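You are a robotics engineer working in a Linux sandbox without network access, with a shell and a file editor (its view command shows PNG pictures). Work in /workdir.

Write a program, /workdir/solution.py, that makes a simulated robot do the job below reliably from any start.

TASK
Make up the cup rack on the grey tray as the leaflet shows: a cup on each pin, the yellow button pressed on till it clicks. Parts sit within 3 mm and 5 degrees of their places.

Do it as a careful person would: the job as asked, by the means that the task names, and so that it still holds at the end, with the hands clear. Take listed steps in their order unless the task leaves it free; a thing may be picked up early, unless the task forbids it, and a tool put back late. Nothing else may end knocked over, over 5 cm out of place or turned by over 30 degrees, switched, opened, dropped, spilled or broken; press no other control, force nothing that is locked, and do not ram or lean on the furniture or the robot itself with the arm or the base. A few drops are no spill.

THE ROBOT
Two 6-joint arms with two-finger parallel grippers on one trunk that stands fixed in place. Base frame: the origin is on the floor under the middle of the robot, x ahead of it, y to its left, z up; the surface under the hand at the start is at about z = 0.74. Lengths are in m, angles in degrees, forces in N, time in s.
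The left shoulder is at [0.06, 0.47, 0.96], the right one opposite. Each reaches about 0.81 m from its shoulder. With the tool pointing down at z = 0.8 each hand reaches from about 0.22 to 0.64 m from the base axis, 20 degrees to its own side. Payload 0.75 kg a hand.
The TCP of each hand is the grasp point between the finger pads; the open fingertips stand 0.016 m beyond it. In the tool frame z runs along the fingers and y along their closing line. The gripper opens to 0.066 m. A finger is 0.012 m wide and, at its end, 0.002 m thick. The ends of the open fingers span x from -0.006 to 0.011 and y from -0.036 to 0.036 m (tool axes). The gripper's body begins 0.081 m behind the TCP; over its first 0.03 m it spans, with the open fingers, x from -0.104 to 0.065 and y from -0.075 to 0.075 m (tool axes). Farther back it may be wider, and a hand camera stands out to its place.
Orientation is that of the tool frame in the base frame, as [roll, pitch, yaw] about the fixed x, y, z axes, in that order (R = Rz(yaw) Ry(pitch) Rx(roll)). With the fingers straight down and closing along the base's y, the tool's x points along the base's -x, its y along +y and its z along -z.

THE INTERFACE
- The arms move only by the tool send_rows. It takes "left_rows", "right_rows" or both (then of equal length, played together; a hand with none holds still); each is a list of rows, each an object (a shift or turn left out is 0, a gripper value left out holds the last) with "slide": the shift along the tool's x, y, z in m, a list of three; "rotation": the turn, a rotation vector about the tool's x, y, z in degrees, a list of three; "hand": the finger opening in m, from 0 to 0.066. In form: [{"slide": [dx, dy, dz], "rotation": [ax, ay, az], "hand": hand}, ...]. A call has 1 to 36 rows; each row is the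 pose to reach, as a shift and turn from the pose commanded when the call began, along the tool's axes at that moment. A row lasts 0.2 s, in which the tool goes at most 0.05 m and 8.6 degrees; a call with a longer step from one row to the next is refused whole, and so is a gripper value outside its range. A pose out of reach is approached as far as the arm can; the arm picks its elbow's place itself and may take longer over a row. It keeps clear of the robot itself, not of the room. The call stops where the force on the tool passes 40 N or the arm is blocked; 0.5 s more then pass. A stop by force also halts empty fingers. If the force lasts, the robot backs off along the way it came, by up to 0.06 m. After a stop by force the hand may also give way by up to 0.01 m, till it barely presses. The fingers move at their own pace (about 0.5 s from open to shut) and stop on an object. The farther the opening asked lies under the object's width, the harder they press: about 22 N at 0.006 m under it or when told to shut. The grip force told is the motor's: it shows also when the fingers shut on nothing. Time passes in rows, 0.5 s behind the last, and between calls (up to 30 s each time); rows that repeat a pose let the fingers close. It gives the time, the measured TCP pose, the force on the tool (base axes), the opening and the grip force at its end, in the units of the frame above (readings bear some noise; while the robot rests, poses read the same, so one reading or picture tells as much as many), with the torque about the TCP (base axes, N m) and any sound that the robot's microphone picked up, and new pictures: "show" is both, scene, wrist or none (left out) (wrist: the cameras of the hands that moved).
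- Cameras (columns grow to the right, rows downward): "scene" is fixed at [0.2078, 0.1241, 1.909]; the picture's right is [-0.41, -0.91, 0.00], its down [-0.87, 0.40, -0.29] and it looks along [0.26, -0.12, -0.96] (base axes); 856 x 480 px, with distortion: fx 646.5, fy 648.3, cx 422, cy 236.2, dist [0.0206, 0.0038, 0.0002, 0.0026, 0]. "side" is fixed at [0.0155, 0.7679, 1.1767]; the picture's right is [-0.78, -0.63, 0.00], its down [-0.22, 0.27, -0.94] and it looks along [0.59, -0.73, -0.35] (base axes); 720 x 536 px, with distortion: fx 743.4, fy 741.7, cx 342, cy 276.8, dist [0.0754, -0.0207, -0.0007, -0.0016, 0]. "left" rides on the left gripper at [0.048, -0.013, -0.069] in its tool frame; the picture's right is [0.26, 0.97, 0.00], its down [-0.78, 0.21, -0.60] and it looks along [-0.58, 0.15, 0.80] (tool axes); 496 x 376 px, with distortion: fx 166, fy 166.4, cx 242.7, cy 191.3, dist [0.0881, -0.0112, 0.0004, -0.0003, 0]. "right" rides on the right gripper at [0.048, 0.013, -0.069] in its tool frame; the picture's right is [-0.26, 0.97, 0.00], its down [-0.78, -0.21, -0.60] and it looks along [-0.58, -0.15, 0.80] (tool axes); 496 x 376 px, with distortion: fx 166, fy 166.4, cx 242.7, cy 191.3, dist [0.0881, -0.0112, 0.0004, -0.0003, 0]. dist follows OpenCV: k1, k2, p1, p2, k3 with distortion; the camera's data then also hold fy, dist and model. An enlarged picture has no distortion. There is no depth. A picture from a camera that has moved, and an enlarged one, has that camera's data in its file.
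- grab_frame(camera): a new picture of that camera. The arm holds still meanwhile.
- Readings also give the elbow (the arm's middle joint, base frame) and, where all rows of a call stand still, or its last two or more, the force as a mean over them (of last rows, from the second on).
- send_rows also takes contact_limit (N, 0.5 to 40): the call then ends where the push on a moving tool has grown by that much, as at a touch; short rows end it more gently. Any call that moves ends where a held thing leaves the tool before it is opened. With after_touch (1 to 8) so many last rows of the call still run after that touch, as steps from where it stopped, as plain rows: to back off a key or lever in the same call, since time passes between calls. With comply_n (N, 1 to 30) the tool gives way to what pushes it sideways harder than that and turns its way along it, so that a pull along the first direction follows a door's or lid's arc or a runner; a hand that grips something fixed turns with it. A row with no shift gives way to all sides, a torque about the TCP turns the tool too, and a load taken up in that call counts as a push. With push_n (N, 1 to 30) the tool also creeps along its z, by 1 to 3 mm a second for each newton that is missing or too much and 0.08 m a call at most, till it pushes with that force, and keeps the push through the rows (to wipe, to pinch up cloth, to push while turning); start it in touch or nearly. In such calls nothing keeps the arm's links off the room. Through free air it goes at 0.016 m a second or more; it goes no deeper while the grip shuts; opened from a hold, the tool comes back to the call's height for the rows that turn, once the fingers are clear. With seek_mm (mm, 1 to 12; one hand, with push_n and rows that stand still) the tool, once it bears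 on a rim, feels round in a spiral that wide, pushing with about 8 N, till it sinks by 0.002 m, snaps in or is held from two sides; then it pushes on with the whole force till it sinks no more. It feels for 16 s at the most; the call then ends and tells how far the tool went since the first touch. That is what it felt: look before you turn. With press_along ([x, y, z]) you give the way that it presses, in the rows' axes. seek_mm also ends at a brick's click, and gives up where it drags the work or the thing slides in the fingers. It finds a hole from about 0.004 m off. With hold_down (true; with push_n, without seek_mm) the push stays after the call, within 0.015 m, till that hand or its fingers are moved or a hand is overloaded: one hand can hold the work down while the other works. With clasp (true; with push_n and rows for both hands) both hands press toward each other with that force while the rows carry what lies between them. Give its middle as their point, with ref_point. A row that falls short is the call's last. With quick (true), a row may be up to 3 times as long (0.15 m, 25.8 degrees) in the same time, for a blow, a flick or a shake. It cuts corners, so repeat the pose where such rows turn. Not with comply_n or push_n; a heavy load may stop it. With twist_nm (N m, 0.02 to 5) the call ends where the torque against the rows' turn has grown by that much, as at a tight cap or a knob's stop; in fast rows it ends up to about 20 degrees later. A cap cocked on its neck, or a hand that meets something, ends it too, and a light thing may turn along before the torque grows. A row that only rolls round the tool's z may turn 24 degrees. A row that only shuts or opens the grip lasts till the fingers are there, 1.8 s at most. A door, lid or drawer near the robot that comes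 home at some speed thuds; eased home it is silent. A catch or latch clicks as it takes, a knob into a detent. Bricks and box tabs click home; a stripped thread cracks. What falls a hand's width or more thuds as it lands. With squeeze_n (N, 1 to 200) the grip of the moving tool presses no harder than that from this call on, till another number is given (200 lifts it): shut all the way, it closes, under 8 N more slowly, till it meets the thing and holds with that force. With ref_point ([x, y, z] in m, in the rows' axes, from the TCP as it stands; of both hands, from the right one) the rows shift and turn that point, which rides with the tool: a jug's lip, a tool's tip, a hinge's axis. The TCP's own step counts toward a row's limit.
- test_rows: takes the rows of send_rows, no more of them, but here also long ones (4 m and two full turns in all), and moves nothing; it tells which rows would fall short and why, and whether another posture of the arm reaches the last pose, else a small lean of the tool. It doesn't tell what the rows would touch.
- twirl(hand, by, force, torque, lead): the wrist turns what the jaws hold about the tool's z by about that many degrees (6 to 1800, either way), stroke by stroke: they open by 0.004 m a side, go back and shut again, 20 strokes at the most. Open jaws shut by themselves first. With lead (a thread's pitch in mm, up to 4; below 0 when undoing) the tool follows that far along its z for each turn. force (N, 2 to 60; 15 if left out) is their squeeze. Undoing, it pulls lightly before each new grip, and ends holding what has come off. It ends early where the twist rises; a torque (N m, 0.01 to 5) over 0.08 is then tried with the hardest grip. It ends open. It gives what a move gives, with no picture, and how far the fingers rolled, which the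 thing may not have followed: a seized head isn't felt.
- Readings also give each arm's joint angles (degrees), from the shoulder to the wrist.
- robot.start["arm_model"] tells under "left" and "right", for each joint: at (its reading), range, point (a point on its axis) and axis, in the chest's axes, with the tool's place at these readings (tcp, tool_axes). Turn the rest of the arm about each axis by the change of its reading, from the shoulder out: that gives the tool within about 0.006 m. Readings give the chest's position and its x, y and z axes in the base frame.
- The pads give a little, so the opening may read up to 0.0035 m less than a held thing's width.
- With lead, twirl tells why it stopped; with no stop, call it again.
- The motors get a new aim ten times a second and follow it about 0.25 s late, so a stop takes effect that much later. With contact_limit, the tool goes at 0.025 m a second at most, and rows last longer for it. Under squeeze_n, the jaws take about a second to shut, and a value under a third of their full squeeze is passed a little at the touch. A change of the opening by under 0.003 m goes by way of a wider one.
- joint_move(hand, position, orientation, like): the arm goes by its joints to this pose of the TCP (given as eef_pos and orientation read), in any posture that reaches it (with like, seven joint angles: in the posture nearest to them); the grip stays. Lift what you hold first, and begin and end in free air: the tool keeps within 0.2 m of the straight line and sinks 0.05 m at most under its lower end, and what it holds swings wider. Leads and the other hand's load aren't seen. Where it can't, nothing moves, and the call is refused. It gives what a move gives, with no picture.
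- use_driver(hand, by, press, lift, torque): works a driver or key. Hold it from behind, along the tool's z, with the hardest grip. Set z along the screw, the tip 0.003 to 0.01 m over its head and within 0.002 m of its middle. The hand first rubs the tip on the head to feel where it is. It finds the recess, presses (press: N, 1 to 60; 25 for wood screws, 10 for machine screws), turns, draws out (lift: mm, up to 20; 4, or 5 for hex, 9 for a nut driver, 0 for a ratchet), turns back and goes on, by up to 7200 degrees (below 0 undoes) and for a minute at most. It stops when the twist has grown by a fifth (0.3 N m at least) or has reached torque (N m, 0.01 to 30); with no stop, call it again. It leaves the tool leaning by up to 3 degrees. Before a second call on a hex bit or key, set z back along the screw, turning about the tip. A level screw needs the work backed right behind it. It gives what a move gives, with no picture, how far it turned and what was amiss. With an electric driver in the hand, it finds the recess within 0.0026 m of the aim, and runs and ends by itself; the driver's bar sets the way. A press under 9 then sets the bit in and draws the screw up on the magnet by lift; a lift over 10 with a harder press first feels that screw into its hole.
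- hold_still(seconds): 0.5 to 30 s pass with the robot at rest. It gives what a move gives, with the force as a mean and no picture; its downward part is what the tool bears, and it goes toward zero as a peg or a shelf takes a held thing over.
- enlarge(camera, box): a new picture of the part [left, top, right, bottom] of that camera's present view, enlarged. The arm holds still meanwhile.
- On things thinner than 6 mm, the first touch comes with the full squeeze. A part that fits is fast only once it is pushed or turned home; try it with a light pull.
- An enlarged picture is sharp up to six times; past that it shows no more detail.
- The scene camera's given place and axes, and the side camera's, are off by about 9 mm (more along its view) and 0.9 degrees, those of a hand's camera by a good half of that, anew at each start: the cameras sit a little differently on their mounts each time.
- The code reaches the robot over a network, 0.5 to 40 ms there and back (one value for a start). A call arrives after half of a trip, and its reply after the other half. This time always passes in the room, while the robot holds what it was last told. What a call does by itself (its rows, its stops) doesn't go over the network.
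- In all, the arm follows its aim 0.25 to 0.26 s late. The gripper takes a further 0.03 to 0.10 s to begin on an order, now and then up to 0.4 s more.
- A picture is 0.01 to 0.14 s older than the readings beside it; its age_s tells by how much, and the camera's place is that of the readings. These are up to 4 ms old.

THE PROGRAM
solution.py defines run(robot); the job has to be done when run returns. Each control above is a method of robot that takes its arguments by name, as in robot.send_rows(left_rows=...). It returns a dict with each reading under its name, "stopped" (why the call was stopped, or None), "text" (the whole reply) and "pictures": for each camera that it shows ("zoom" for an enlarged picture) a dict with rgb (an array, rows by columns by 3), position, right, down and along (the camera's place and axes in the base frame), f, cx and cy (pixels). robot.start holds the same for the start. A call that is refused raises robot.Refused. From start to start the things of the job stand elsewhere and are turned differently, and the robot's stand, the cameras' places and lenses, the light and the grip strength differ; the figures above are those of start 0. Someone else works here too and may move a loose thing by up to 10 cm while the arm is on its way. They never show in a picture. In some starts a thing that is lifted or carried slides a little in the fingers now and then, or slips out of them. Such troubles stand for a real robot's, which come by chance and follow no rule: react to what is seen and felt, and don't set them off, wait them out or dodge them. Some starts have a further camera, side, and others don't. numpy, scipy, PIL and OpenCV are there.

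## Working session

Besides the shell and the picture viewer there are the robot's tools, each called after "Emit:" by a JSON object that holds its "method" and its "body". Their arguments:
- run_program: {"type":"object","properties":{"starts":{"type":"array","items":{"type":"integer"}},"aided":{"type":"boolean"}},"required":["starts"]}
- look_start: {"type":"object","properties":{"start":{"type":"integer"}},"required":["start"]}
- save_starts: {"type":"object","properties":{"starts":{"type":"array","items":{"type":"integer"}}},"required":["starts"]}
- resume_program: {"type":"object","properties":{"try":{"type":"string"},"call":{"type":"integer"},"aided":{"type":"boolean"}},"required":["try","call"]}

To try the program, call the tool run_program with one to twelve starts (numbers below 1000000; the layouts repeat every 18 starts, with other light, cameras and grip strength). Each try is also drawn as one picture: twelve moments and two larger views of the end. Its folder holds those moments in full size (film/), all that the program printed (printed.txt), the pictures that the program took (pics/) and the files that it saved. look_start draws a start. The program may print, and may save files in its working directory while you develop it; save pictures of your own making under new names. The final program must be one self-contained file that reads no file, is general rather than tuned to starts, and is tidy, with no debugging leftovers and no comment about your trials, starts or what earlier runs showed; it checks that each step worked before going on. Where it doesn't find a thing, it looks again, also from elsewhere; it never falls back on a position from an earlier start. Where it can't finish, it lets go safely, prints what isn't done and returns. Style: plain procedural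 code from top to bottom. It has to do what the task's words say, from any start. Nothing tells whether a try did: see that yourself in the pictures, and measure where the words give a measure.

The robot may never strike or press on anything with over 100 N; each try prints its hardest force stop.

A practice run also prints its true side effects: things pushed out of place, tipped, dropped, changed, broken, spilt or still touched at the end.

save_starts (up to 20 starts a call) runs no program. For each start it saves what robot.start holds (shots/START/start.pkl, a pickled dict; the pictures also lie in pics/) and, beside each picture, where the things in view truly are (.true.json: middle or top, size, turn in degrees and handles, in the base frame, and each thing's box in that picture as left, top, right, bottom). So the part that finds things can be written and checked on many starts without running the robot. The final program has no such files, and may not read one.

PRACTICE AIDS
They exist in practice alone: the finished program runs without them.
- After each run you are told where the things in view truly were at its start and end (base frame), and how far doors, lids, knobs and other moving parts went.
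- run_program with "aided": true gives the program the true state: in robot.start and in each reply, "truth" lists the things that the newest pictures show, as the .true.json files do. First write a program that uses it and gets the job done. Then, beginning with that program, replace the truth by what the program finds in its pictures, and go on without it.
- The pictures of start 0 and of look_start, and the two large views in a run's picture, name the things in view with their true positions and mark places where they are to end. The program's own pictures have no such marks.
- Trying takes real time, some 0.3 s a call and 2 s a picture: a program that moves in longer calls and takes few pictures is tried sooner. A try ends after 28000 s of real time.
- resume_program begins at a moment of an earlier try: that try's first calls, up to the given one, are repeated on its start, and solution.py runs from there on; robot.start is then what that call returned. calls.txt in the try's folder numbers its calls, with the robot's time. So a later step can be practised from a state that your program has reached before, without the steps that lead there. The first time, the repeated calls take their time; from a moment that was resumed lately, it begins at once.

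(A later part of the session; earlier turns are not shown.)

```bash
cd /workdir; ls; ls runs | tail -15; wc -l src/*.py; ls dev
```

```text
__pycache__
dev
pics
runs
shots
solution.py
src
start0
046_start234
047_start222
048_start222
049_start222
050_start222
051_start222
052_start222
053_start227
053_start228
053_start229
053_start231
053_start232
053_start233
053_start240
053_start241
   85 src/a_geometry.py
  166 src/b_shapes.py
  332 src/c_fit.py
  243 src/d_arms.py
  103 src/e_look.py
  328 src/g_plan.py
  322 src/h_handle.py
  285 src/i_survey.py
  126 src/j_job.py
 1990 total
a.log
a.png
ab.py
act.py
b.log
b.png
ba.py
build.py
but.log
case.json
cup.log
cups.py
dbg.py
drift.py
e1.py
e2.py
e3.py
e4.py
explib.py
fix1.py
harness.py
jit.py
mon.log
mont.py
o1.txt
o2.txt
ov.py
plot.py
prof.py
pv.py
res.py
solution_017.py
speed.py
src_037
src_038
src_040
steps
sub.py
sum.sh
sv.py
t1.py
t10.py
t11.py
t12.py
t13.py
t14.py
t15.py
t16.py
t17.out
t17.py
t18.py
t19.py
t2.pkl
t2.py
t20.py
t21.py
t22.py
t23.py
t24.py
t25.py
t26.py
t27.out
t27.py
t28.py
t29.py
t3.py
t30.py
t31.py
t32.py
t33.py
t34.py
t35.py
t36.py
t37.py
t38.py
t39.py
t4.py
t5.py
t6.py
t7.py
t8.py
t9.py
tlog.py
trim.py
w0.pkl
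watch.py
x1.py
x2.py
x3.py
x4.py
x5.py
xlib.py
xs.py
z0.pkl
```

```bash
cd /workdir; cat src/h_handle.py
```

```text
# ---------------------------------------------------------------- taking and setting down

def corners_of(name, frame=None):
    corners = np.vstack([part["corners"] for part in SHAPES[BODIES[name]["kind"]]["solids"]])
    return carry(where(name) if frame is None else frame, corners)


def miss(hand, goal, point):
    """How far a point of the hand is from where it would be with the hand at the goal."""
    return carry(where(hand), point) - carry(goal, point)


def trim(robot, hand, point, target, within):
    """Brings a point of the hand sideways to a target, by small steps of the two joints that follow most finely."""
    arm, pair = ARMS[hand], np.eye(6)[[0, 4]]
    for _ in range(10):
        places = carry(true_pose(hand, arm["joints"] + np.vstack([0.01 * pair, np.zeros(6)])), [point])[:, 0, :2]
        error, rates = target[:2] - places[2], (places[:2] - places[2]) / 0.01
        if length(error) < within or not arm["aim known"]:
            break
        step = np.clip(np.linalg.solve(rates @ rates.T + (0.6 * MM) ** 2 * np.eye(2), rates @ error), -1, 1)
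        step *= np.abs(step) > (0.025, 0.07)
        way = np.r_[np.sign(step[0]) or arm["way"][0], arm["way"][1:]]
        aim = arm_joints(hand, arm["aim"]) + 0.8 * step @ pair + (way - arm["way"]) * PLAY
        send(robot, hand, arm_chain(hand, np.array([aim] * 2))[2])
        arm.update(way=way, lag=arm["lag"] + (aim_for(hand, arm["joints"], way) - aim) * pair.sum(0))


def steer(robot, hand, goal, point, within, height=2 * MM):
    """Takes the hand to a pose, with one point of it sideways within that distance of where it should be."""
    for _ in range(3):
        glide(robot, hand, goal, 0.012)
        error = miss(hand, goal, point)
        if abs(error[2]) < height and length(error[:2]) < 5 * MM:
            break
    trim(robot, hand, point, carry(goal, point), within)


def holding(hand, kind):
    return abs(READING[hand + "_grip_width"] / MM - PARTS[kind]["width"] - 1) < 6


def see_load(hand, views):
    """Finds how the held part lies in the fingers, through which it may have slid; tells whether it was found."""
    name = ARMS[hand]["holds"]
    before, grip = BODIES[name]["pose"], where(hand) @ pad(BODIES[name]["kind"])
    near = slack_about(name, grip, slack((2, 0.6, 2), (1.5, 4, 1.5)))
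    far = slack_about(name, grip, slack((5, 1, 5), (3, 10, 3)))
    best, frame = 0.46, before
    for spread, tries in ((near, 2000), (near + slack((0, 0, 18), 0), 6000), (far + slack((0, 0, 12), 0), 12000)):
        if best < 0.68:
            BODIES[name]["pose"] = before
            share = overall(locate(views, [name], {name: spread}, 0.72, 3, tries)[0])
            if share > best + 0.04:
                best, frame = share, BODIES[name]["pose"]
    BODIES[name]["pose"] = frame
    return best > 0.5


def see_part(robot, hand, name, give):
    """Looks at a standing part with a hand's camera; tells whether it is there."""
    views = hand_views(robot, hand, None if name == "bar" else corners_of(name))
    matches = sight(hand, views, name, looseness(name, give))
    return name in matches and matches[name][1] > 0.5


def approach(robot, plan, opening):
    """Brings the open hand to its planned pose on a part, looking twice; tells whether the part is there."""
    hand, name, grip = plan["hand"], plan["name"], plan["grip"]
    kind = BODIES[name]["kind"]
    back, middle = stand_off(kind, plan["height"]), pad(kind)[:3, 3]
    if not park(robot, HANDS[hand == "left"]) or not travel(robot, hand, where(name) @ grip @ back, opening):
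        return False
    if not see_part(robot, hand, name, 4):
        return False
    joints = joints_for(hand, where(name) @ grip)
    if leeway(hand, joints) < -5 or clearance(hand, joints[None], opening, [name])[0] < -MM:
        return False
    steer(robot, hand, where(name) @ grip @ twist(0.8 * untwist(back)), middle, 3 * MM, 4 * MM)
    glide(robot, hand, where(name) @ grip @ pose((0, 0, -11 * MM)))
    if not see_part(robot, hand, name, 1.5):
        glide(robot, hand, where(hand) @ back)
        return False
    steer(robot, hand, where(name) @ grip @ pose((0, 0, -6 * MM * ("end" in plan))), middle, 1.3 * MM, 1.5 * MM)
    return True


def pick(robot, plan):
    """Takes a part as planned and lifts it; gives the seat that it came from, if it is in the hand."""
    hand, name = plan["hand"], plan["name"]
    kind = BODIES[name]["kind"]
    if not approach(robot, plan, PARTS[kind]["opening"] * MM):
        return None
    resting, home = where(name), (BODIES[name]["parent"], BODIES[name]["pose"])
    set_grip(robot, hand, 0)
    if holding(hand, kind):
        start = where(hand)
        attach(name, hand, start @ inverse(plan["hold"]))
        ARMS[hand]["holds"] = name
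        if kind == "bar":
            start = resting @ plan["tip"] @ plan["hold"]
            ARMS[hand]["bears"] = 2
            glide(robot, hand, start, free=False)
        ARMS[hand]["bears"] = PARTS[kind]["weight"]
        any(glide(robot, hand, raised(start, PARTS[kind]["lift"] * MM), 0.006) for _ in range(3))
        if holding(hand, kind):
            return home
        attach(name, home[0], resting)
    let_go(robot, hand, plan)
    return None


def slide_bar(robot, plan):
    """Draws the bar over the table with the fingertips in two of its holes."""
    hand = plan["hand"]
    if not approach(robot, plan, OPEN):
        return False
    glide(robot, hand, where("bar") @ plan["grip"], 0.005, free=False)
    ARMS[hand]["bears"] = -4
    glide(robot, hand, where("bar") @ plan["grip"], 0.005, free=False)
    attach("bar", hand)
    glide(robot, hand, plan["end"] @ plan["grip"], 0.008, free=False)
    attach("bar", None, pose((*where("bar")[:2, 3], TABLE), turn("z", heading(where("bar")[:3, 0]))))
    ARMS[hand]["bears"] = 0
    glide(robot, hand, raised(where(hand), 0.015), 0.008, free=False)
    glide(robot, hand, where(hand) @ pose((0, 0, -0.035)))
    return see_part(robot, hand, "bar", 8)


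def over_seat(hand, seat, height):
    """The hand's pose that has its load at a height over a seat."""
    return raised(seat_pose(seat), height) @ inverse(BODIES[ARMS[hand]["holds"]]["pose"])


def height_over(name, seat):
    return where(name)[2, 3] - seat_pose(seat)[2, 3]


def off_seat(name, seat):
    """How far a part is from its seat: the bar by the height of its ends, the others by their feet."""
    if name == "bar":
        return np.abs(carry(inverse(seat_pose(seat)) @ where(name), [(0, -0.17, 0), (0, 0.17, 0)])[:, 2]).max()
    return length(where(name)[:3, 3] - seat_pose(seat)[:3, 3])


def look_over(robot, hand, seat):
    """Finds the held part in the hand and the hand over the seat; tells whether the seat is there."""
    name = ARMS[hand]["holds"]
    kind = BODIES[name]["kind"]
    around = carry(seat_pose(seat), [(x, y, depth_of(kind, seat)) for x in (-0.03, 0.03) for y in (-0.03, 0.03)])
    views = hand_views(robot, hand, None if kind == "bar" else np.vstack([around, where(name)[:3, 3]]))
    if not see_load(hand, views):
        return False
    root = lineage(seat[0])[-1] if seat[0] else None
    matches = sight(hand, views, root, slack((1.5, 1.5, 0), (0, 0, 0.5)))
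    return not root or (overall({name: matches.get(name, (0, 0)) for name in with_riders(root)}) > 0.5
                        and matches.get(seat[0], (0, 1))[1] > 0.3)


def centre(robot, hand, seat):
    """Brings the held part, by sight, to just over the mouth of its seat; tells whether it is there."""
    name = ARMS[hand]["holds"]
    kind = BODIES[name]["kind"]
    within = PARTS[kind]["within"] * MM if seat[0] else 4 * MM
    for height, allowed in ((12 * MM, 3 * within), (4 * MM, within)):
        if not holding(hand, kind) or not look_over(robot, hand, seat):
            return False
        steer(robot, hand, over_seat(hand, seat, depth_of(kind, seat) + height), BODIES[name]["pose"][:3, 3],
              allowed, 2 * MM + height / 4)
    return True


def slip_on(robot, hand, seat):
    """Lets a cup down its pin to just over the flange, without leaning on the pin; tells whether it got there."""
    name = ARMS[hand]["holds"]
    for height in (40 * MM, 6 * MM):
        inside = (depth_of("cup", seat) - height) / 2 * UP
        steer(robot, hand, over_seat(hand, seat, height), carry(BODIES[name]["pose"], inside), MM, 6 * MM)
        look_over(robot, hand, seat)
    trim(robot, hand, carry(BODIES[name]["pose"], inside), seat_pose(seat)[:3, 3], MM)
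    return off_seat(name, seat) < 15 * MM


def set_down(robot, hand, seat):
    """Rests the held part lightly in or on its seat; tells whether it is seen to be there."""
    name = ARMS[hand]["holds"]
    kind = BODIES[name]["kind"]
    if depth_of(kind, seat) > 20 * MM:
        glide(robot, hand, over_seat(hand, seat, 4 * MM), 0.01, free=False)
    ARMS[hand]["bears"] = PARTS[kind]["rests"]
    glide(robot, hand, over_seat(hand, seat, -3 * MM), 0.003, free=False)
    look_over(robot, hand, seat)
    return off_seat(name, seat) < (6 if seat[0] else 18) * MM


def lower(robot, hand, seat):
    """Brings the held part down into or onto its seat; tells whether it is seen to be there."""
    name = ARMS[hand]["holds"]
    kind = BODIES[name]["kind"]
    depth, blind = depth_of(kind, seat), 0
    finish = slip_on if kind == "cup" and seat[0] else set_down
    for _ in range(6):
        if not centre(robot, hand, seat):
            blind += 1
        else:
            glide(robot, hand, over_seat(hand, seat, max(depth - 11 * MM, -2 * MM)), 0.005, free=False)
            entered = height_over(name, seat) < (depth - 5 * MM if seat[0] else 15 * MM)
            if entered and finish(robot, hand, seat) and holding(hand, kind):
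                return True
        if not holding(hand, kind):
            break
        ARMS[hand]["bears"] = PARTS[kind]["weight"]
        glide(robot, hand, raised(where(hand), depth + (14 + 20 * blind) * MM - height_over(name, seat)), 0.008)
        if blind > 1:
            break
    return False


def plumb(robot, hand, seat):
    """A pin that is let go aslant, bare or under its cup, rocks back and shakes the rack.

    So the part is first held lightly, and the grip is brought right over the seat.
    """
    name = ARMS[hand]["holds"]
    kind = BODIES[name]["kind"]
    set_grip(robot, hand, 0, squeeze_n=1)
    for _ in range(4):
        look_over(robot, hand, seat)
        held = carry(BODIES[name]["pose"], (inverse(BODIES[name]["pose"]) @ pad(kind))[2, 3] * UP)
        target = seat_pose(seat)[:3, 3]
        if kind == "pin":
            target = (target + carry(where(name), depth_of(kind, seat) * UP)) / 2
        if length((carry(where(hand), held) - target)[:2]) < 1.2 * PARTS[kind]["within"] * MM:
            break
        trim(robot, hand, held, target, 0.75 * PARTS[kind]["within"] * MM)


def press(robot, hand, seat):
    """Pushes the held button down, harder and harder, till it clicks; tells whether it did."""
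    goal = shifted(where(hand), seat_pose(seat)[:3, 3] - where("button")[:3, 3] - 2 * MM * UP)
    for push in range(3, 22, 3):
        if not clicked():
            ARMS[hand]["bears"] = -push
            glide(robot, hand, goal, 0.005, free=False)
    return clicked()


def clicked():
    return bool(SOUNDS) and SOUNDS[-1] != "pop"


def let_go(robot, hand, plan):
    """Takes the load off the arm, opens the fingers by stages, so that nothing is jolted, and backs off."""
    kind = BODIES[plan["name"]]["kind"]
    if abs(ARMS[hand]["bears"]) > 4:
        ARMS[hand]["bears"] = 0
        glide(robot, hand, where(hand), 0.008, free=False)
    if holding(hand, kind):
        set_grip(robot, hand, set_grip(robot, hand, 0, squeeze_n=1) + 4 * MM)
    set_grip(robot, hand, (PARTS[kind]["opening"] - 3) * MM, squeeze_n=200)
    ARMS[hand].update(holds=None, bears=0)
    glide(robot, hand, where(hand) @ stand_off(kind, plan["height"]), 0.012)


def spin_for(hand, seat, planned):
    """Chooses, for the way in which a round part really lies in the hand, from which side to set it down."""
    name = ARMS[hand]["holds"]
    held = inverse(BODIES[name]["pose"])
    cost, grip = round_station(hand, name, seat_pose(seat), depth_of(BODIES[name]["kind"], seat) + 20 * MM, held)
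    if not np.isfinite(cost):
        grip = pose(axes=turn("z", facing(planned) - facing(held))) @ held
    BODIES[name]["pose"] = inverse(grip)


def put(robot, hand, seat, planned):
    """Carries the held part to a seat and sets it there, still held; tells whether that worked."""
    kind = BODIES[ARMS[hand]["holds"]]["kind"]
    for _ in range(7):
        if not holding(hand, kind):
            break
        see_load(hand, hand_views(robot, hand))
        if kind in ROUND:
            spin_for(hand, seat, planned)
        if travel(robot, hand, over_seat(hand, seat, depth_of(kind, seat) + 24 * MM)):
            return lower(robot, hand, seat)
    return False


def is_seated(robot, hand, name, seat):
    """Looks whether a part that was let go lies as it should; if not, it counts as loose where it is."""
    if not seat[0]:
        see_part(robot, hand, name, 3)
        return True
    views = hand_views(robot, hand, None if name == "bar" else corners_of(name))
    matches = sight(hand, views, name, slack((1.5, 1.5, 4), (1, 1, 0.5)))
    if name in matches and matches[name][1] > 0.5 and off_seat(name, seat) > 4 * MM:
        attach(name, None)
        return False
    attach(name, seat[0], seat_pose(seat))
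    return True


def move_part(robot, plan, seat):
    """Takes a part to a seat, or else back to where it came from; tells whether it got to the seat."""
    hand, name = plan["hand"], plan["name"]
    home = pick(robot, plan)
    if not home:
        return False
    SOUNDS.clear()
    done = put(robot, hand, seat, plan["hold"]) and (name != "button" or not seat[0] or press(robot, hand, seat))
    if not done and holding(hand, BODIES[name]["kind"]):
        seat = home
        put(robot, hand, home, plan["grip"])
    if not holding(hand, BODIES[name]["kind"]):
        attach(name, None, NOWHERE)
        let_go(robot, hand, plan)
        return False
    if BODIES[name]["kind"] in ("pin", "cup") and seat[0]:
        plumb(robot, hand, seat)
    attach(name, seat[0], seat_pose(seat))
    let_go(robot, hand, plan)
    return is_seated(robot, hand, name, seat) and done
```

```bash
cd /workdir; cat src/a_geometry.py src/b_shapes.py
```

```text
"""Makes up the cup rack: bar into the tray, button onto its stud, five pins, five cups.

Every part is found by fitting the edges of its shape to the pictures. Lengths are in metres
and angles in degrees, but the shapes of the parts are written down in millimetres.
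"""
from collections import Counter
from operator import itemgetter

import cv2
import numpy as np
from scipy.linalg import block_diag
from scipy.spatial import ConvexHull
from scipy.spatial.transform import Rotation

MM = 0.001
TABLE = 0.74
UP = np.array([0.0, 0.0, 1.0])
HANDS = ("left", "right")
RANDOM = np.random.default_rng(0)


# ---------------------------------------------------------------- poses

def pose(place=(0, 0, 0), axes=np.eye(3)):
    """A 4 x 4 pose, or a stack of them."""
    out = np.zeros(np.broadcast_shapes(np.shape(place)[:-1], np.shape(axes)[:-2]) + (4, 4))
    out[..., :3, :3], out[..., :3, 3], out[..., 3, 3] = axes, place, 1
    return out


def turn(order, *angles):
    angles = np.stack(np.broadcast_arrays(*angles), -1)
    turns = Rotation.from_euler(order, angles.reshape(-1, len(order)), degrees=True)
    return turns.as_matrix().reshape(angles.shape[:-1] + (3, 3))


def inverse(frame):
    return np.linalg.inv(frame)


def carry(frame, points):
    """Points of a frame in the frame's parent; a stack of frames gives a stack of point sets."""
    place = frame[:3, 3] if frame.ndim == 2 else frame[..., None, :3, 3]
    return np.asarray(points) @ frame[..., :3, :3].swapaxes(-1, -2) + place


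def shifted(frame, shift):
    return pose(frame[..., :3, 3] + shift, frame[..., :3, :3])


def raised(frame, height):
    return shifted(frame, height * UP)


def twist(step):
    """The pose for a shift and a rotation vector in radians."""
    axes = Rotation.from_rotvec(step[..., 3:].reshape(-1, 3)).as_matrix()
    return pose(step[..., :3], axes.reshape(step.shape[:-1] + (3, 3)))


def untwist(frame):
    turns = Rotation.from_matrix(frame[..., :3, :3].reshape(-1, 3, 3)).as_rotvec()
    return np.concatenate([frame[..., :3, 3], turns.reshape(frame.shape[:-2] + (3,))], -1)


def length(vectors):
    return np.linalg.norm(vectors, axis=-1)


def unit(vectors):
    return vectors / (length(vectors)[..., None] + 1e-12)


def tilt(frame):
    return np.degrees(np.arccos(np.clip(frame[2, 2], -1, 1)))


def heading(vector):
    return np.degrees(np.arctan2(vector[1], vector[0]))


def wrapped(angle):
    return (angle + 180) % 360 - 180


# ---------------------------------------------------------------- shapes
# A shape has solids (convex, they hide things and are kept clear of) and edges. A row of the
# edges holds: point, direction, the normals of the two faces that meet there, the direction
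# of the brighter side (zero where that depends on the light), weight and sample spacing.

def solid(corners):
    corners = np.asarray(corners, float) * MM
    hull = ConvexHull(corners)
    middle = (corners.min(0) + corners.max(0)) / 2
    return {"planes": np.unique(hull.equations.round(6), axis=0), "corners": corners[hull.vertices],
            "middle": middle, "radius": length(corners - middle).max()}


def box(xs, ys, zs):
    return solid([(x, y, z) for x in xs for y in ys for z in zs])


def ring(count):
    angles = (np.arange(count) + 0.5) * 2 * np.pi / count
    return np.c_[np.cos(angles), np.sin(angles), np.zeros(count)]


def drum(*profile):
    return solid(np.vstack([radius * ring(16) + z * UP for radius, z in profile]))


def edge_rows(points, *columns):
    count = len(points)
    return np.hstack([points] + [np.broadcast_to(column, (count, np.shape(column)[-1])) for column in columns])


def line(start, end, face, other=None, bright=(0, 0, 0), weight=1.0, spacing=3.0):
    start, end = np.array(start, float), np.array(end, float)
    count = max(2, round(length(end - start) / spacing))
    points = start + (np.arange(count)[:, None] + 0.5) / count * (end - start)
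    return edge_rows(points * MM, unit(end - start), face, face if other is None else other, bright,
                     [weight], [length(end - start) / count * MM])


def circle(middle, radius, face=(0, 1), other=(0, 1), bright=(0, 0), weight=1.0, count=32):
    """A level circle; the faces and the brighter side are given as (outward, upward)."""
    out = ring(count)
    return edge_rows((np.array(middle) + radius * out) * MM, np.cross(UP, out),
                     *[unit(a * out + b * UP) for a, b in (face, other, bright)],
                     [weight], [2 * np.pi * radius / count * MM])


def block_edges(half_x, half_y, height, contrast, foot_weight):
    rows = []
    for normal, along, reach, half in (((1, 0, 0), (0, 1, 0), half_x, half_y), ((0, 1, 0), (1, 0, 0), half_y, half_x)):
        for sign in (1, -1):
            out, run = sign * np.array(normal), half * np.array(along)
            top = out * reach + height * UP
            rows.append(line(top - run, top + run, UP, out, bright=-out if contrast > 0 else (0, 0, 0)))
            rows.append(line(out * reach - run, out * reach + run, out, bright=-contrast * (out - UP),
                             weight=foot_weight))
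    for x in (1, -1):
        for y in (1, -1):
            rows.append(line((x * half_x, y * half_y, 0), (x * half_x, y * half_y, height), (x, 0, 0), (0, y, 0),
                             weight=0.5))
    return rows


def shape(solids, edges, flanks=()):
    """Flanks are the (radius, z, radius, z) of round faces, whose outlines depend on the view."""
    edges = np.vstack(list(edges) + [np.zeros((0, 17))])
    return {"solids": solids, "edges": edges[edges[:, 15] > 0], "flanks": flanks}


def tray_shape():
    solids = [box((-65, 65), (-185, 185), (0, 15.6))]
    edges = block_edges(64.5, 184.5, 15.5, 1, 0)
    edges = [rows * np.r_[np.ones(15), 0.5, 1] for rows in edges]
    label = [(-60, -80, 16.3), (-44, -80, 16.3), (-44, 20, 16.3), (-60, 20, 16.3)]
    for start, end in zip(label, label[1:] + label[:1]):
        edges.append(line(start, end, UP, bright=np.cross(UP, unit(np.subtract(end, start))), spacing=2))
    for y in (1, -1):
        solids.append(box((-26, 26), (y * 100, y * 176), (16, 20)))
        solids.append(solid([(x, y * b, z) for x in (-26, 26)
                             for b, z in ((176, 16), (176, 42), (174, 42), (171, 38), (171, 16))]))
        edges.append(line((-26, y * 176, 42), (26, y * 176, 42), UP, (0, y, 0), spacing=2))
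        for x in (1, -1):
            solids.append(solid([(x * a, y * b, z) for b in (100, 171)
                                 for a, z in ((26, 16), (26, 42), (24, 42), (21, 38), (21, 16))]))
            edges.append(line((x * 26, y * 100, 42), (x * 26, y * 171, 42), UP, (x, 0, 0), spacing=2))
            edges.append(line((x * 21, y * 100, 38), (x * 21, y * 171, 38), (-x, 0, 0), bright=UP, weight=0.5))
            for b in (100, 176):
                edges.append(line((x * 26, y * b, 17), (x * 26, y * b, 41), (x, 0, 0), (0, y * np.sign(b - 150), 0),
                                  spacing=2))
            edges.append(circle((x * 52.5, y * 172.5, 16.8), 1.7, bright=(1, 0), weight=2, count=8))
    edges.append(circle((*STUD, 18), 9, weight=0.5))
    return shape(solids, edges)


def bar_shape():
    holes = [circle((0, y, 18), 6.4, bright=(1, 0)) for y in HOLES]
    return shape([box((-20, 20), (-170, 170), (0, 18))], block_edges(20, 170, 18, -1, 0.15) + holes)


def block_shape():
    return shape([box((-52, 52), (-82, 82), (0, 30))], block_edges(52, 82, 30, 1, 0.6))


def pin_shape():
    solids = [drum((6, 0), (6, 54)), drum((12.5, 17), (12.5, 23), (11.5, 24)), drum((15, 54), (15, 58)),
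              drum((8, 58), (8, 131), (7, 139), (4.8, 143))]
    edges = [circle((0, 0, 131), 8, (1, 0), (1, 0), (0, -1), weight=2),
             circle((0, 0, 143), 4.8, (0, 1), (1, 0.55), count=16),
             circle((0, 0, 58), 15, (0, 1), (1, 0), count=48), circle((0, 0, 54), 15, (1, 0), (0, -1), count=48),
             circle((0, 0, 17), 12.5, (1, 0), (0, -1), count=40)]
    flanks = [(8, 60, 8, 130), (8, 131, 7, 139), (7, 139, 4.8, 143), (6, 26, 6, 46), (12.5, 17, 12.5, 23),
              (15, 54, 15, 58)]
    return shape(solids, edges, flanks)


def cup_shape():
    bands = [(20.5, 68.5, 19.9, 87.5), (21.2, 50, 20.8, 61), (21.9, 32.5, 21.6, 43), (23.1, 4, 22.8, 25)]
    edges = [circle((0, 0, 88), 19.7, (0, 1), (1, 0), count=48), circle((0, 0, 87.2), 9.9, bright=(1, 0), count=24),
             circle((0, 0, 0.4), 20.8, (1, -0.2), (1, -0.2), count=48)]
    return shape([drum((19.8, 88), (22.5, 4), (20.8, 0))], edges, bands)


def button_shape():
    edges = [circle((0, 0, 0), 13, (1, 0), (0, -1), count=40), circle((0, 0, 15.7), 11.6, count=40),
             circle((0, 0, 14), 13, (-1, 0.5), (-1, 0.5), count=40)]
    return shape([drum((13, 0), (13, 14), (11.5, 16))], edges, [(13, 1, 13, 14)])


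def leaflet_shape():
    corners = np.array([(0, -210, 1), (0, 210, 1), (142, 210, 262), (142, -210, 262)])
    face = np.array([-0.87, 0, 0.5])
    edges = [line(start, end, face, bright=np.cross(unit(end - start), face), weight=0.3 if start[0] + end[0] > 200 else 1,
                  spacing=8) for start, end in zip(corners, np.roll(corners, -1, 0))]
    return shape([solid([*corners, (170, -210, 0), (170, 210, 0)])], edges)


def finger_shape(side):
    """One finger in the tool's axes, with the plane of its pad at y = 0."""
    def section(back, front, inner, outer, z):
        return [(x, side * y, z) for x in (back, front) for y in (inner, outer)]
    knuckle = section(-22.4, 23.2, 6.2, 27.7, -50)
    edges = [line((8.3, side * 2.8, 16), (17.8, side * 18.8, -26), (1, 0, 0), bright=(0, side, 0), spacing=1),
             line((-1.5, side * 0.9, 16), (-15, side * 4.3, -26), (0, -side, 0), bright=(-1, 0, 0), spacing=1),
             line((-1.5, side * 0.9, 16), (8.3, side * 0.9, 16), (0, -side, 0), bright=UP, spacing=0.5)]
    return shape([solid(section(-1.5, 8.3, 0.9, 2.8, 16) + knuckle), solid(knuckle + section(-22, 22, 8, 30, -80))],
                 edges)


def palm_shape(side):
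    return shape([box((-21, 21), (-78, 78), (-110, -79)), box((-32, 32), (-78, 78), (-112, -102)),
                  box((-42, 22), (-25, 25), (-215, -110)), box((-125, -40), (-30, 30), (-152, -103)),
                  box((20, 68), (-13 * side - 13, -13 * side + 13), (-101, -75))], [])


HOLES = (-140, -70, 0, 70, 140)
STUD = (-46.2, 105)
ROUND = ("button", "pin", "cup")
SOCKETS = ((30, -60), (30, 0), (30, 60), (-30, -30), (-30, 30))
SHAPES = {"tray": tray_shape(), "bar": bar_shape(), "block": block_shape(), "pin": pin_shape(),
          "cup": cup_shape(), "button": button_shape(), "finger+": finger_shape(1), "finger-": finger_shape(-1),
          "left": palm_shape(1), "right": palm_shape(-1), "leaflet": leaflet_shape(),
          "forearm": shape([box((-21, 21), (-52, 30), (-105, 18)), box((-20, 20), (-24, 24), (-260, -105))], []),
          "full rack": shape([box((-22, 22), (-162, 162), (38, 167))], []),
          "stand": shape([box((-300, 180), (-620, 620), (0, 100))], [])}
```

```bash
cd /workdir; cat src/d_arms.py src/e_look.py
```

```text
# ---------------------------------------------------------------- the arms
# A hand is not quite where it is read. For each arm a Kalman filter learns, from the hand's own
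# pictures, 24 numbers: the room's shift, six joint offsets, the hand's shift, and a local rest.
# The joints also trail their aims, by a learnt amount that depends on the way that they last moved.

SHOULDER = {"left": np.array([0.06, 0.47, 0.96]), "right": np.array([0.06, -0.47, 0.96])}
UPPER_ARM, FOREARM, HAND_LENGTH, CRANK = 0.30594, 0.3, 0.1997, 11.31
LOWEST = np.array([-150, -75, 23, -150, 12, -165])
HIGHEST = np.array([150, 67.5, 165, 150, 121, 165])
MIRROR = np.array([-1, 1, 1, -1, 1, -1])
LAG = np.array([0, 0.55, 0, 0, 0.22, 0])
PLAY = np.array([0.22, 0.75, 0.33, 0.15, 0.22, 0.3])
GIVE = np.array([1.3, 0.23, 0.3, 1.6, 1.8, 3.0])
MIDDLE = pose((0.5, 0, TABLE))
LOCAL = slack(1.5, 0.35)
OPEN = 0.066
READING = {}
SOUNDS = []
ARMS = {}


def arm_chain(hand, joints):
    """The elbow, the wrist and the tool's pose for joint angles."""
    swing, lift, bend, *wrist_angles = np.moveaxis(joints, -1, 0)
    elbow = SHOULDER[hand] + UPPER_ARM * turn("ZY", swing, lift + CRANK)[..., 2]
    forearm = turn("ZY", swing, lift + bend)
    wrist = elbow + FOREARM * forearm[..., 2]
    axes = forearm @ turn("ZYZ", *wrist_angles)
    return elbow, wrist, pose(wrist + HAND_LENGTH * axes[..., 2], axes)


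def arm_joints(hand, frame):
    """The joint angles for a tool's pose; beyond reach the elbow comes out straight."""
    wrist = frame[..., :3, 3] - HAND_LENGTH * frame[..., :3, 2] - SHOULDER[hand]
    swing = np.degrees(np.arctan2(wrist[..., 1], wrist[..., 0]))
    bend = np.arccos(np.clip((length(wrist) ** 2 - UPPER_ARM ** 2 - FOREARM ** 2) / (2 * UPPER_ARM * FOREARM), -1, 1))
    upper = np.degrees(np.arctan2(length(wrist[..., :2]), wrist[..., 2])
                       - np.arctan2(FOREARM * np.sin(bend), UPPER_ARM + FOREARM * np.cos(bend)))
    rest = turn("ZY", swing, upper + np.degrees(bend)).swapaxes(-1, -2) @ frame[..., :3, :3]
    wrist_angles = np.degrees([np.arctan2(rest[..., 1, 2], rest[..., 0, 2]), np.arccos(np.clip(rest[..., 2, 2], -1, 1)),
                               np.arctan2(rest[..., 2, 1], -rest[..., 2, 0])])
    return np.stack([swing, upper - CRANK, np.degrees(bend) + CRANK, *wrist_angles], -1)


def error_parts(errors):
    return (MIDDLE @ twist(errors[..., :6]) @ inverse(MIDDLE), errors[..., 6:12],
            twist(errors[..., 12:18] + errors[..., 18:]))


def true_pose(hand, joints, errors=None):
    room, offsets, mount = error_parts(ARMS[hand]["errors"] if errors is None else errors)
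    return room @ arm_chain(hand, joints + offsets)[2] @ mount


def joints_for(hand, frame):
    """What the joints have to read for the hand to be truly at a pose."""
    room, offsets, mount = error_parts(ARMS[hand]["errors"])
    return arm_joints(hand, inverse(room) @ frame @ inverse(mount)) - offsets


def leeway(hand, joints):
    """How many degrees the joints are from the nearest limit, or from a stretched elbow."""
    room = np.minimum(joints - LOWEST, HIGHEST - joints).min(-1)
    return np.minimum(room, joints[..., 2] + ARMS[hand]["errors"][8] - LOWEST[2])


def sensitivity(hand, joints):
    """How the hand's pose changes with each of the 24 errors."""
    moved = true_pose(hand, joints, ARMS[hand]["errors"] + 1e-4 * np.eye(24))
    return untwist(inverse(true_pose(hand, joints)) @ moved).T / 1e-4


def hand_slack(hand, doubt):
    rates = sensitivity(hand, ARMS[hand]["joints"])
    return rates @ doubt @ rates.T


def learn(hand, seen, left):
    """Takes in that the hand was seen at a pose, with that slack left."""
    arm = ARMS[hand]
    before = hand_slack(hand, arm["doubt"])
    gain = arm["doubt"] @ sensitivity(hand, arm["joints"]).T @ np.linalg.inv(before)
    for _ in range(3):
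        arm["errors"] = arm["errors"] + gain @ untwist(inverse(true_pose(hand, arm["joints"])) @ seen)
    arm["doubt"] = arm["doubt"] - gain @ (before - left) @ gain.T
    BODIES[hand]["pose"] = true_pose(hand, arm["joints"])


def loosen(hand, share):
    """Forgets a share of the local error, as the arm moves on or its load changes."""
    arm = ARMS[hand]
    keep = np.r_[np.ones(18), np.full(6, 1 - share)]
    arm["errors"] = arm["errors"] * keep
    arm["doubt"] = arm["doubt"] * np.outer(keep, keep) + block_diag(np.zeros((18, 18)), (1 - (1 - share) ** 2) * LOCAL)


def read_pose(hand):
    return pose(READING[hand + "_eef_pos"], turn("xyz", *READING[hand + "_orientation"]))


def read_joints(hand):
    """The joint angles. They follow more finely from the tool's pose, unless the elbow is nearly straight."""
    coarse = np.delete(READING[hand + "_joint angles"], 2) * (MIRROR if hand == "left" else 1)
    return coarse if coarse[2] < 21 else arm_joints(hand, read_pose(hand))


def take(reply):
    """Notes the readings of a reply."""
    READING.update(reply)
    SOUNDS.extend(word for word in str(reply.get("heard")).replace(",", " ").split() if word in ("snap", "click", "pop"))
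    for hand, arm in ARMS.items():
        joints = read_joints(hand)
        loosen(hand, 1 - np.exp(-np.abs(joints - arm["joints"]).max() / 25))
        arm["joints"] = joints
        BODIES[hand]["pose"] = true_pose(hand, joints)
        for finger, side in (("+", 1), ("-", -1)):
            BODIES[hand + finger]["pose"] = pose((0, side * READING[hand + "_grip_width"] / 2, 0))
    return reply


def set_up_arms(robot):
    READING.update(robot.start)
    for hand in HANDS:
        frame = read_pose(hand)
        ARMS[hand] = {"joints": arm_joints(hand, frame), "aim": frame, "errors": np.zeros(24), "holds": None, "bears": 0,
                      "lag": LAG, "way": np.zeros(6), "aim known": False, "camera found": False,
                      "doubt": block_diag(slack((12, 12, 3), (0.3, 0.3, 0.8)), np.diag([1, 4, 6, 9, 9, 9]),
                                          slack(1.5, 0.6), LOCAL)}
        add_body(hand, hand, frame)
        add_body(hand + " camera", None, inverse(frame) @ camera_pose(robot.start["pictures"][hand]), hand)
        for finger in "+-":
            add_body(hand + finger, "finger" + finger, pose(), hand)
        rates = sensitivity(hand, np.array([0, 30, 70, 0, 60, 0]))[:3] * (np.arange(24) // 6 == 1)
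        doubt = ARMS[hand]["doubt"]
        doubt -= doubt @ rates.T @ np.linalg.solve(rates @ doubt @ rates.T + (9 * MM) ** 2 * np.eye(3), rates @ doubt)
        ARMS[hand]["first doubt"] = doubt
    take(robot.start)


def sag(hand, joints):
    """How far the joints give way under the weight that the hand is to bear; below zero it presses down."""
    heights = arm_chain(hand, joints + 0.01 * np.eye(7, 6))[2][:, 2, 3]
    return GIVE * ARMS[hand]["bears"] * (heights[6] - heights[:6]) / np.radians(0.01)


def aim_for(hand, joints, way):
    """What the joints have to aim at to come to rest at some angles, each moving its own way."""
    give = sag(hand, joints)
    return joints - ARMS[hand]["lag"] + way * (PLAY + 0.33 * np.abs(give)) - 1.1 * give


def standing_aim(hand):
    """The aim that keeps the arm where it is."""
    ARMS[hand]["way"] = np.eye(6)[1]
    return arm_chain(hand, aim_for(hand, ARMS[hand]["joints"], ARMS[hand]["way"]))[2]


def renew_aim(robot, hand):
    """Rows count from the arm's last aim, which can't be read; so where it isn't known, it is given outright."""
    ARMS[hand]["lag"] = LAG
    aim = standing_aim(hand)
    angles = Rotation.from_matrix(aim[:3, :3]).as_euler("xyz", degrees=True)
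    try:
        reply = take(robot.joint_move(hand=hand, position=aim[:3, 3].tolist(), orientation=angles.tolist(),
                                      like=READING[hand + "_joint angles"]))
    except robot.Refused:
        return
    ARMS[hand].update({"aim": aim, "aim known": not reply["stopped"]})


def send(robot, hand, aims, width=None, **options):
    """Plays the aims as rows; tells whether they all ran."""
    arm = ARMS[hand]
    for first in range(0, len(aims), 36):
        part = aims[first:first + 36]
        rows = [{"slide": step[:3].tolist(), "rotation": np.degrees(step[3:]).tolist()}
                for step in untwist(inverse(arm["aim"]) @ part)]
        if width is not None:
            rows = [dict(row, hand=float(np.clip(width, 0, OPEN))) for row in rows]
        reply = take(robot.send_rows(**{hand + "_rows": rows}, **options))
        arm["aim"] = part[-1]
        if reply["stopped"] or "out of reach" in reply["text"]:
            arm.update({"aim": standing_aim(hand), "aim known": False})
            return False
    return True


def follow(robot, hand, path, pace=0.04, width=None, free=True, **options):
    """Goes through a list of joint angles; `free` says that the hand ends in free air.

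    A shoulder stalls if it is to lift a heavy load fast, so it is given only a small angle a row then.
    """
    arm = ARMS[hand]
    climb, pace = (0.5, min(pace, 0.025)) if arm["bears"] > 1 else (2.5, pace)
    here, way, aims = arm["joints"], arm["way"], [arm_joints(hand, arm["aim"])]
    for joints in path:
        way_before, way = way, np.where(np.abs(joints - here) > 0.04, np.sign(joints - here), way)
        for stop, stride in [(here, 0.03)] * bool((way != way_before)[1:3].any()) + [(joints, pace)]:
            goal = aim_for(hand, stop, way)
            ends = arm_chain(hand, np.linspace(aims[-1], goal, 21))[2]
            sizes = untwist(inverse(ends[:-1]) @ ends[1:])
            count = 20 * max(length(sizes[:, :3]).max() / stride, length(sizes[:, 3:]).max() / min(0.13, 4 * stride))
            count = max(count, (aims[-1][1] - goal[1]) / climb)
            aims += list(np.linspace(aims[-1], goal, int(count) + 2)[1:])
        here = joints
    if pace > 0.02:
        rows = len(aims) - 1 - min(len(aims) - 1, 2) * np.array([0.68, 0.44, 0.26, 0.13, 0.05, 0])
        aims[max(len(aims) - 2, 1):] = np.transpose([np.interp(rows, range(len(aims)), a) for a in np.transpose(aims)])
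    before = arm["joints"]
    if not send(robot, hand, arm_chain(hand, np.array(aims[1:] + [goal]))[2], width, **options):
        return False
    arm["way"] = way
    short = arm["joints"] - here
    if arm["bears"] > 3 and short[1] > 0.9:
        arm["way"] = np.r_[way[0], 0, way[2:]]
        send(robot, hand, arm_chain(hand, np.linspace(goal, aim_for(hand, arm["joints"], arm["way"]), 5)[1:])[2])
        return False
    if free:
        arm["lag"] = arm["lag"] + np.where(np.abs(arm["joints"] - before) > 0.3, 0.7, 0.5) * short
    return True


def straight(hand, start, goal, spacing):
    """Joint angles along the straight line between two poses of the hand."""
    step = untwist(inverse(start) @ goal)
    count = int(max(length(step[:3]) / spacing, length(step[3:]) / 0.07)) + 1
    return joints_for(hand, start @ twist(np.linspace(0, 1, count + 1)[1:, None] * step))


def glide(robot, hand, goal, pace=0.015, **options):
    return follow(robot, hand, straight(hand, where(hand), goal, max(0.8 * pace, 0.008)), pace, **options)


def set_grip(robot, hand, width, **options):
    send(robot, hand, np.array([ARMS[hand]["aim"]] * 2), width, **options)
    return READING[hand + "_grip_width"]


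def tool_axes(azimuth, lean, roll=0):
    """The fingers point down, leaning toward the azimuth, with the camera underneath."""
    return turn("ZXY", azimuth, roll, 180 - np.asarray(lean))


# ---------------------------------------------------------------- looking with a hand's camera

NOWHERE = pose((0, 0, -9))


def zoomed(robot, camera, view, points, least=2.0, most=3.0):
    """An enlarged view of the part of a view in which the given points of the room lie."""
    pixels = project(view, carry(inverse(where(view["camera"])), points))
    pixels = np.clip(pixels, 0, view["size"])
    half = view["size"] / np.clip((view["size"] / (np.ptp(pixels, axis=0) + 16)).min(), least, most) / 2
    middle = np.clip((pixels.min(0) + pixels.max(0)) / 2, half, view["size"] - half)
    corners = [int(round(value)) for value in (*(middle - half), *(middle + half))]
    return make_view(take(robot.enlarge(camera=camera, box=corners))["pictures"]["zoom"], view["camera"])


def hand_views(robot, hand, points=None):
    views = [make_view(take(robot.grab_frame(camera=hand))["pictures"][hand], hand + " camera")]
    if points is not None:
        views.append(zoomed(robot, hand, views[0], points))
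    return views


def fit_camera_to_fingers(view, hand):
    """Finds how the camera sits on the hand from the outline of the open fingers."""
    fingers = [hand + "+", hand + "-"]
    view = dict(view, image=np.maximum(view["image"], np.percentile(view["image"], 24, axis=(0, 1)).astype(np.float32)))
    return overall(locate([view], fingers, {hand + " camera": slack(4.5, 0.4)}, 0.93, 4, 10000)[0])


def lost(name):
    """A thing whose place isn't known is kept far under the floor."""
    return where(name)[2, 3] < 0


def standing():
    """The things whose place is known, that are not part of the robot and not in a hand."""
    return [name for name in BODIES if BODIES[name]["kind"] in SHAPES and lineage(name)[-1] not in HANDS and not lost(name)]


def fallen(name):
    return BODIES[name]["kind"] in ROUND and tilt(where(name)) > 20


def on_its_side(name):
    return fallen(name) and tilt(where(name)) < 160


def middle_of(name):
    """The frame in the middle of a round part: z along its axis, y level."""
    frame = where(name)
    return pose(carry(frame, PARTS[BODIES[name]["kind"]]["top"] / 2 * MM * UP),
                turn("ZY", heading(frame[:3, 2]), tilt(frame)))


def looseness(name, give):
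    """The slack of a thing that may have shifted by so many mm; a part on its side may also have swung or tipped."""
    if on_its_side(name):
        return slack_about(name, middle_of(name), slack((0.3 * give, give, give), (give, 0.5 * give, 0)))
    return slack((give, give, 0), (0, 0, 0.35 * give * (BODIES[name]["kind"] not in ROUND)))


def in_sight(view):
    """The parts that a view should show well enough to go by, each with the slack that it has."""
    slacks = {}
    for name in standing():
        if name not in ("leaflet", "stand") and samples(view, name)[:, 15].sum() > 6:
            slacks[name] = looseness(name, 0.3 if BODIES[name]["parent"] else 0.8 if name == "tray" else 1.5)
    return slacks


def sight(hand, views, stray=None, spread=None):
    """Finds the hand's true pose among the things around it; a stray one may be off by `spread`.

    Gives how well each thing matched, or nothing where the hand wasn't found.
    """
    arm, slacks = ARMS[hand], in_sight(views[0])
    if sum(samples(view, name)[:, 15].sum() for view in views for name in slacks) < 60:
        return {}
    before = poses_of([hand, *slacks])
    if stray in slacks:
        slacks[stray] = spread
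    best = {"rating": 0.53}
    for doubt in (arm["doubt"], arm["doubt"] + arm["first doubt"]):
        if best["rating"] > 0.6:
            break
        free = {hand: hand_slack(hand, doubt) + slack(0.3, 0.08), **slacks}
        wide = np.trace(free[hand][:3, :3]) > (9 * MM) ** 2
        matches, left = locate(views, list(slacks), free, *((0.85, 4, 16000) if wide else (0.7, 2, 3000)), stray)
        worst = min(matches, key=lambda name: matches[name][1] - 0.3 * (name == stray))
        rest = {name: match for name, match in matches.items() if name != worst}
        rating = max(overall(matches), (overall(rest) - 0.08) * (sum(shown for shown, _ in rest.values()) > 60))
        if rating - 0.08 * wide > best["rating"]:
            best = {"rating": rating - 0.08 * wide, "doubt": doubt, "left": left, "matches": matches,
                    "poses": poses_of(name for name in before if name != worst or matches[name][1] > 0.45)}
        set_poses(before)
    if "poses" not in best:
        return {}
    set_poses(best["poses"])
    arm["doubt"] = best["doubt"]
    learn(hand, where(hand), best["left"] + slack(0.2, 0.05))
    return best["matches"]
```

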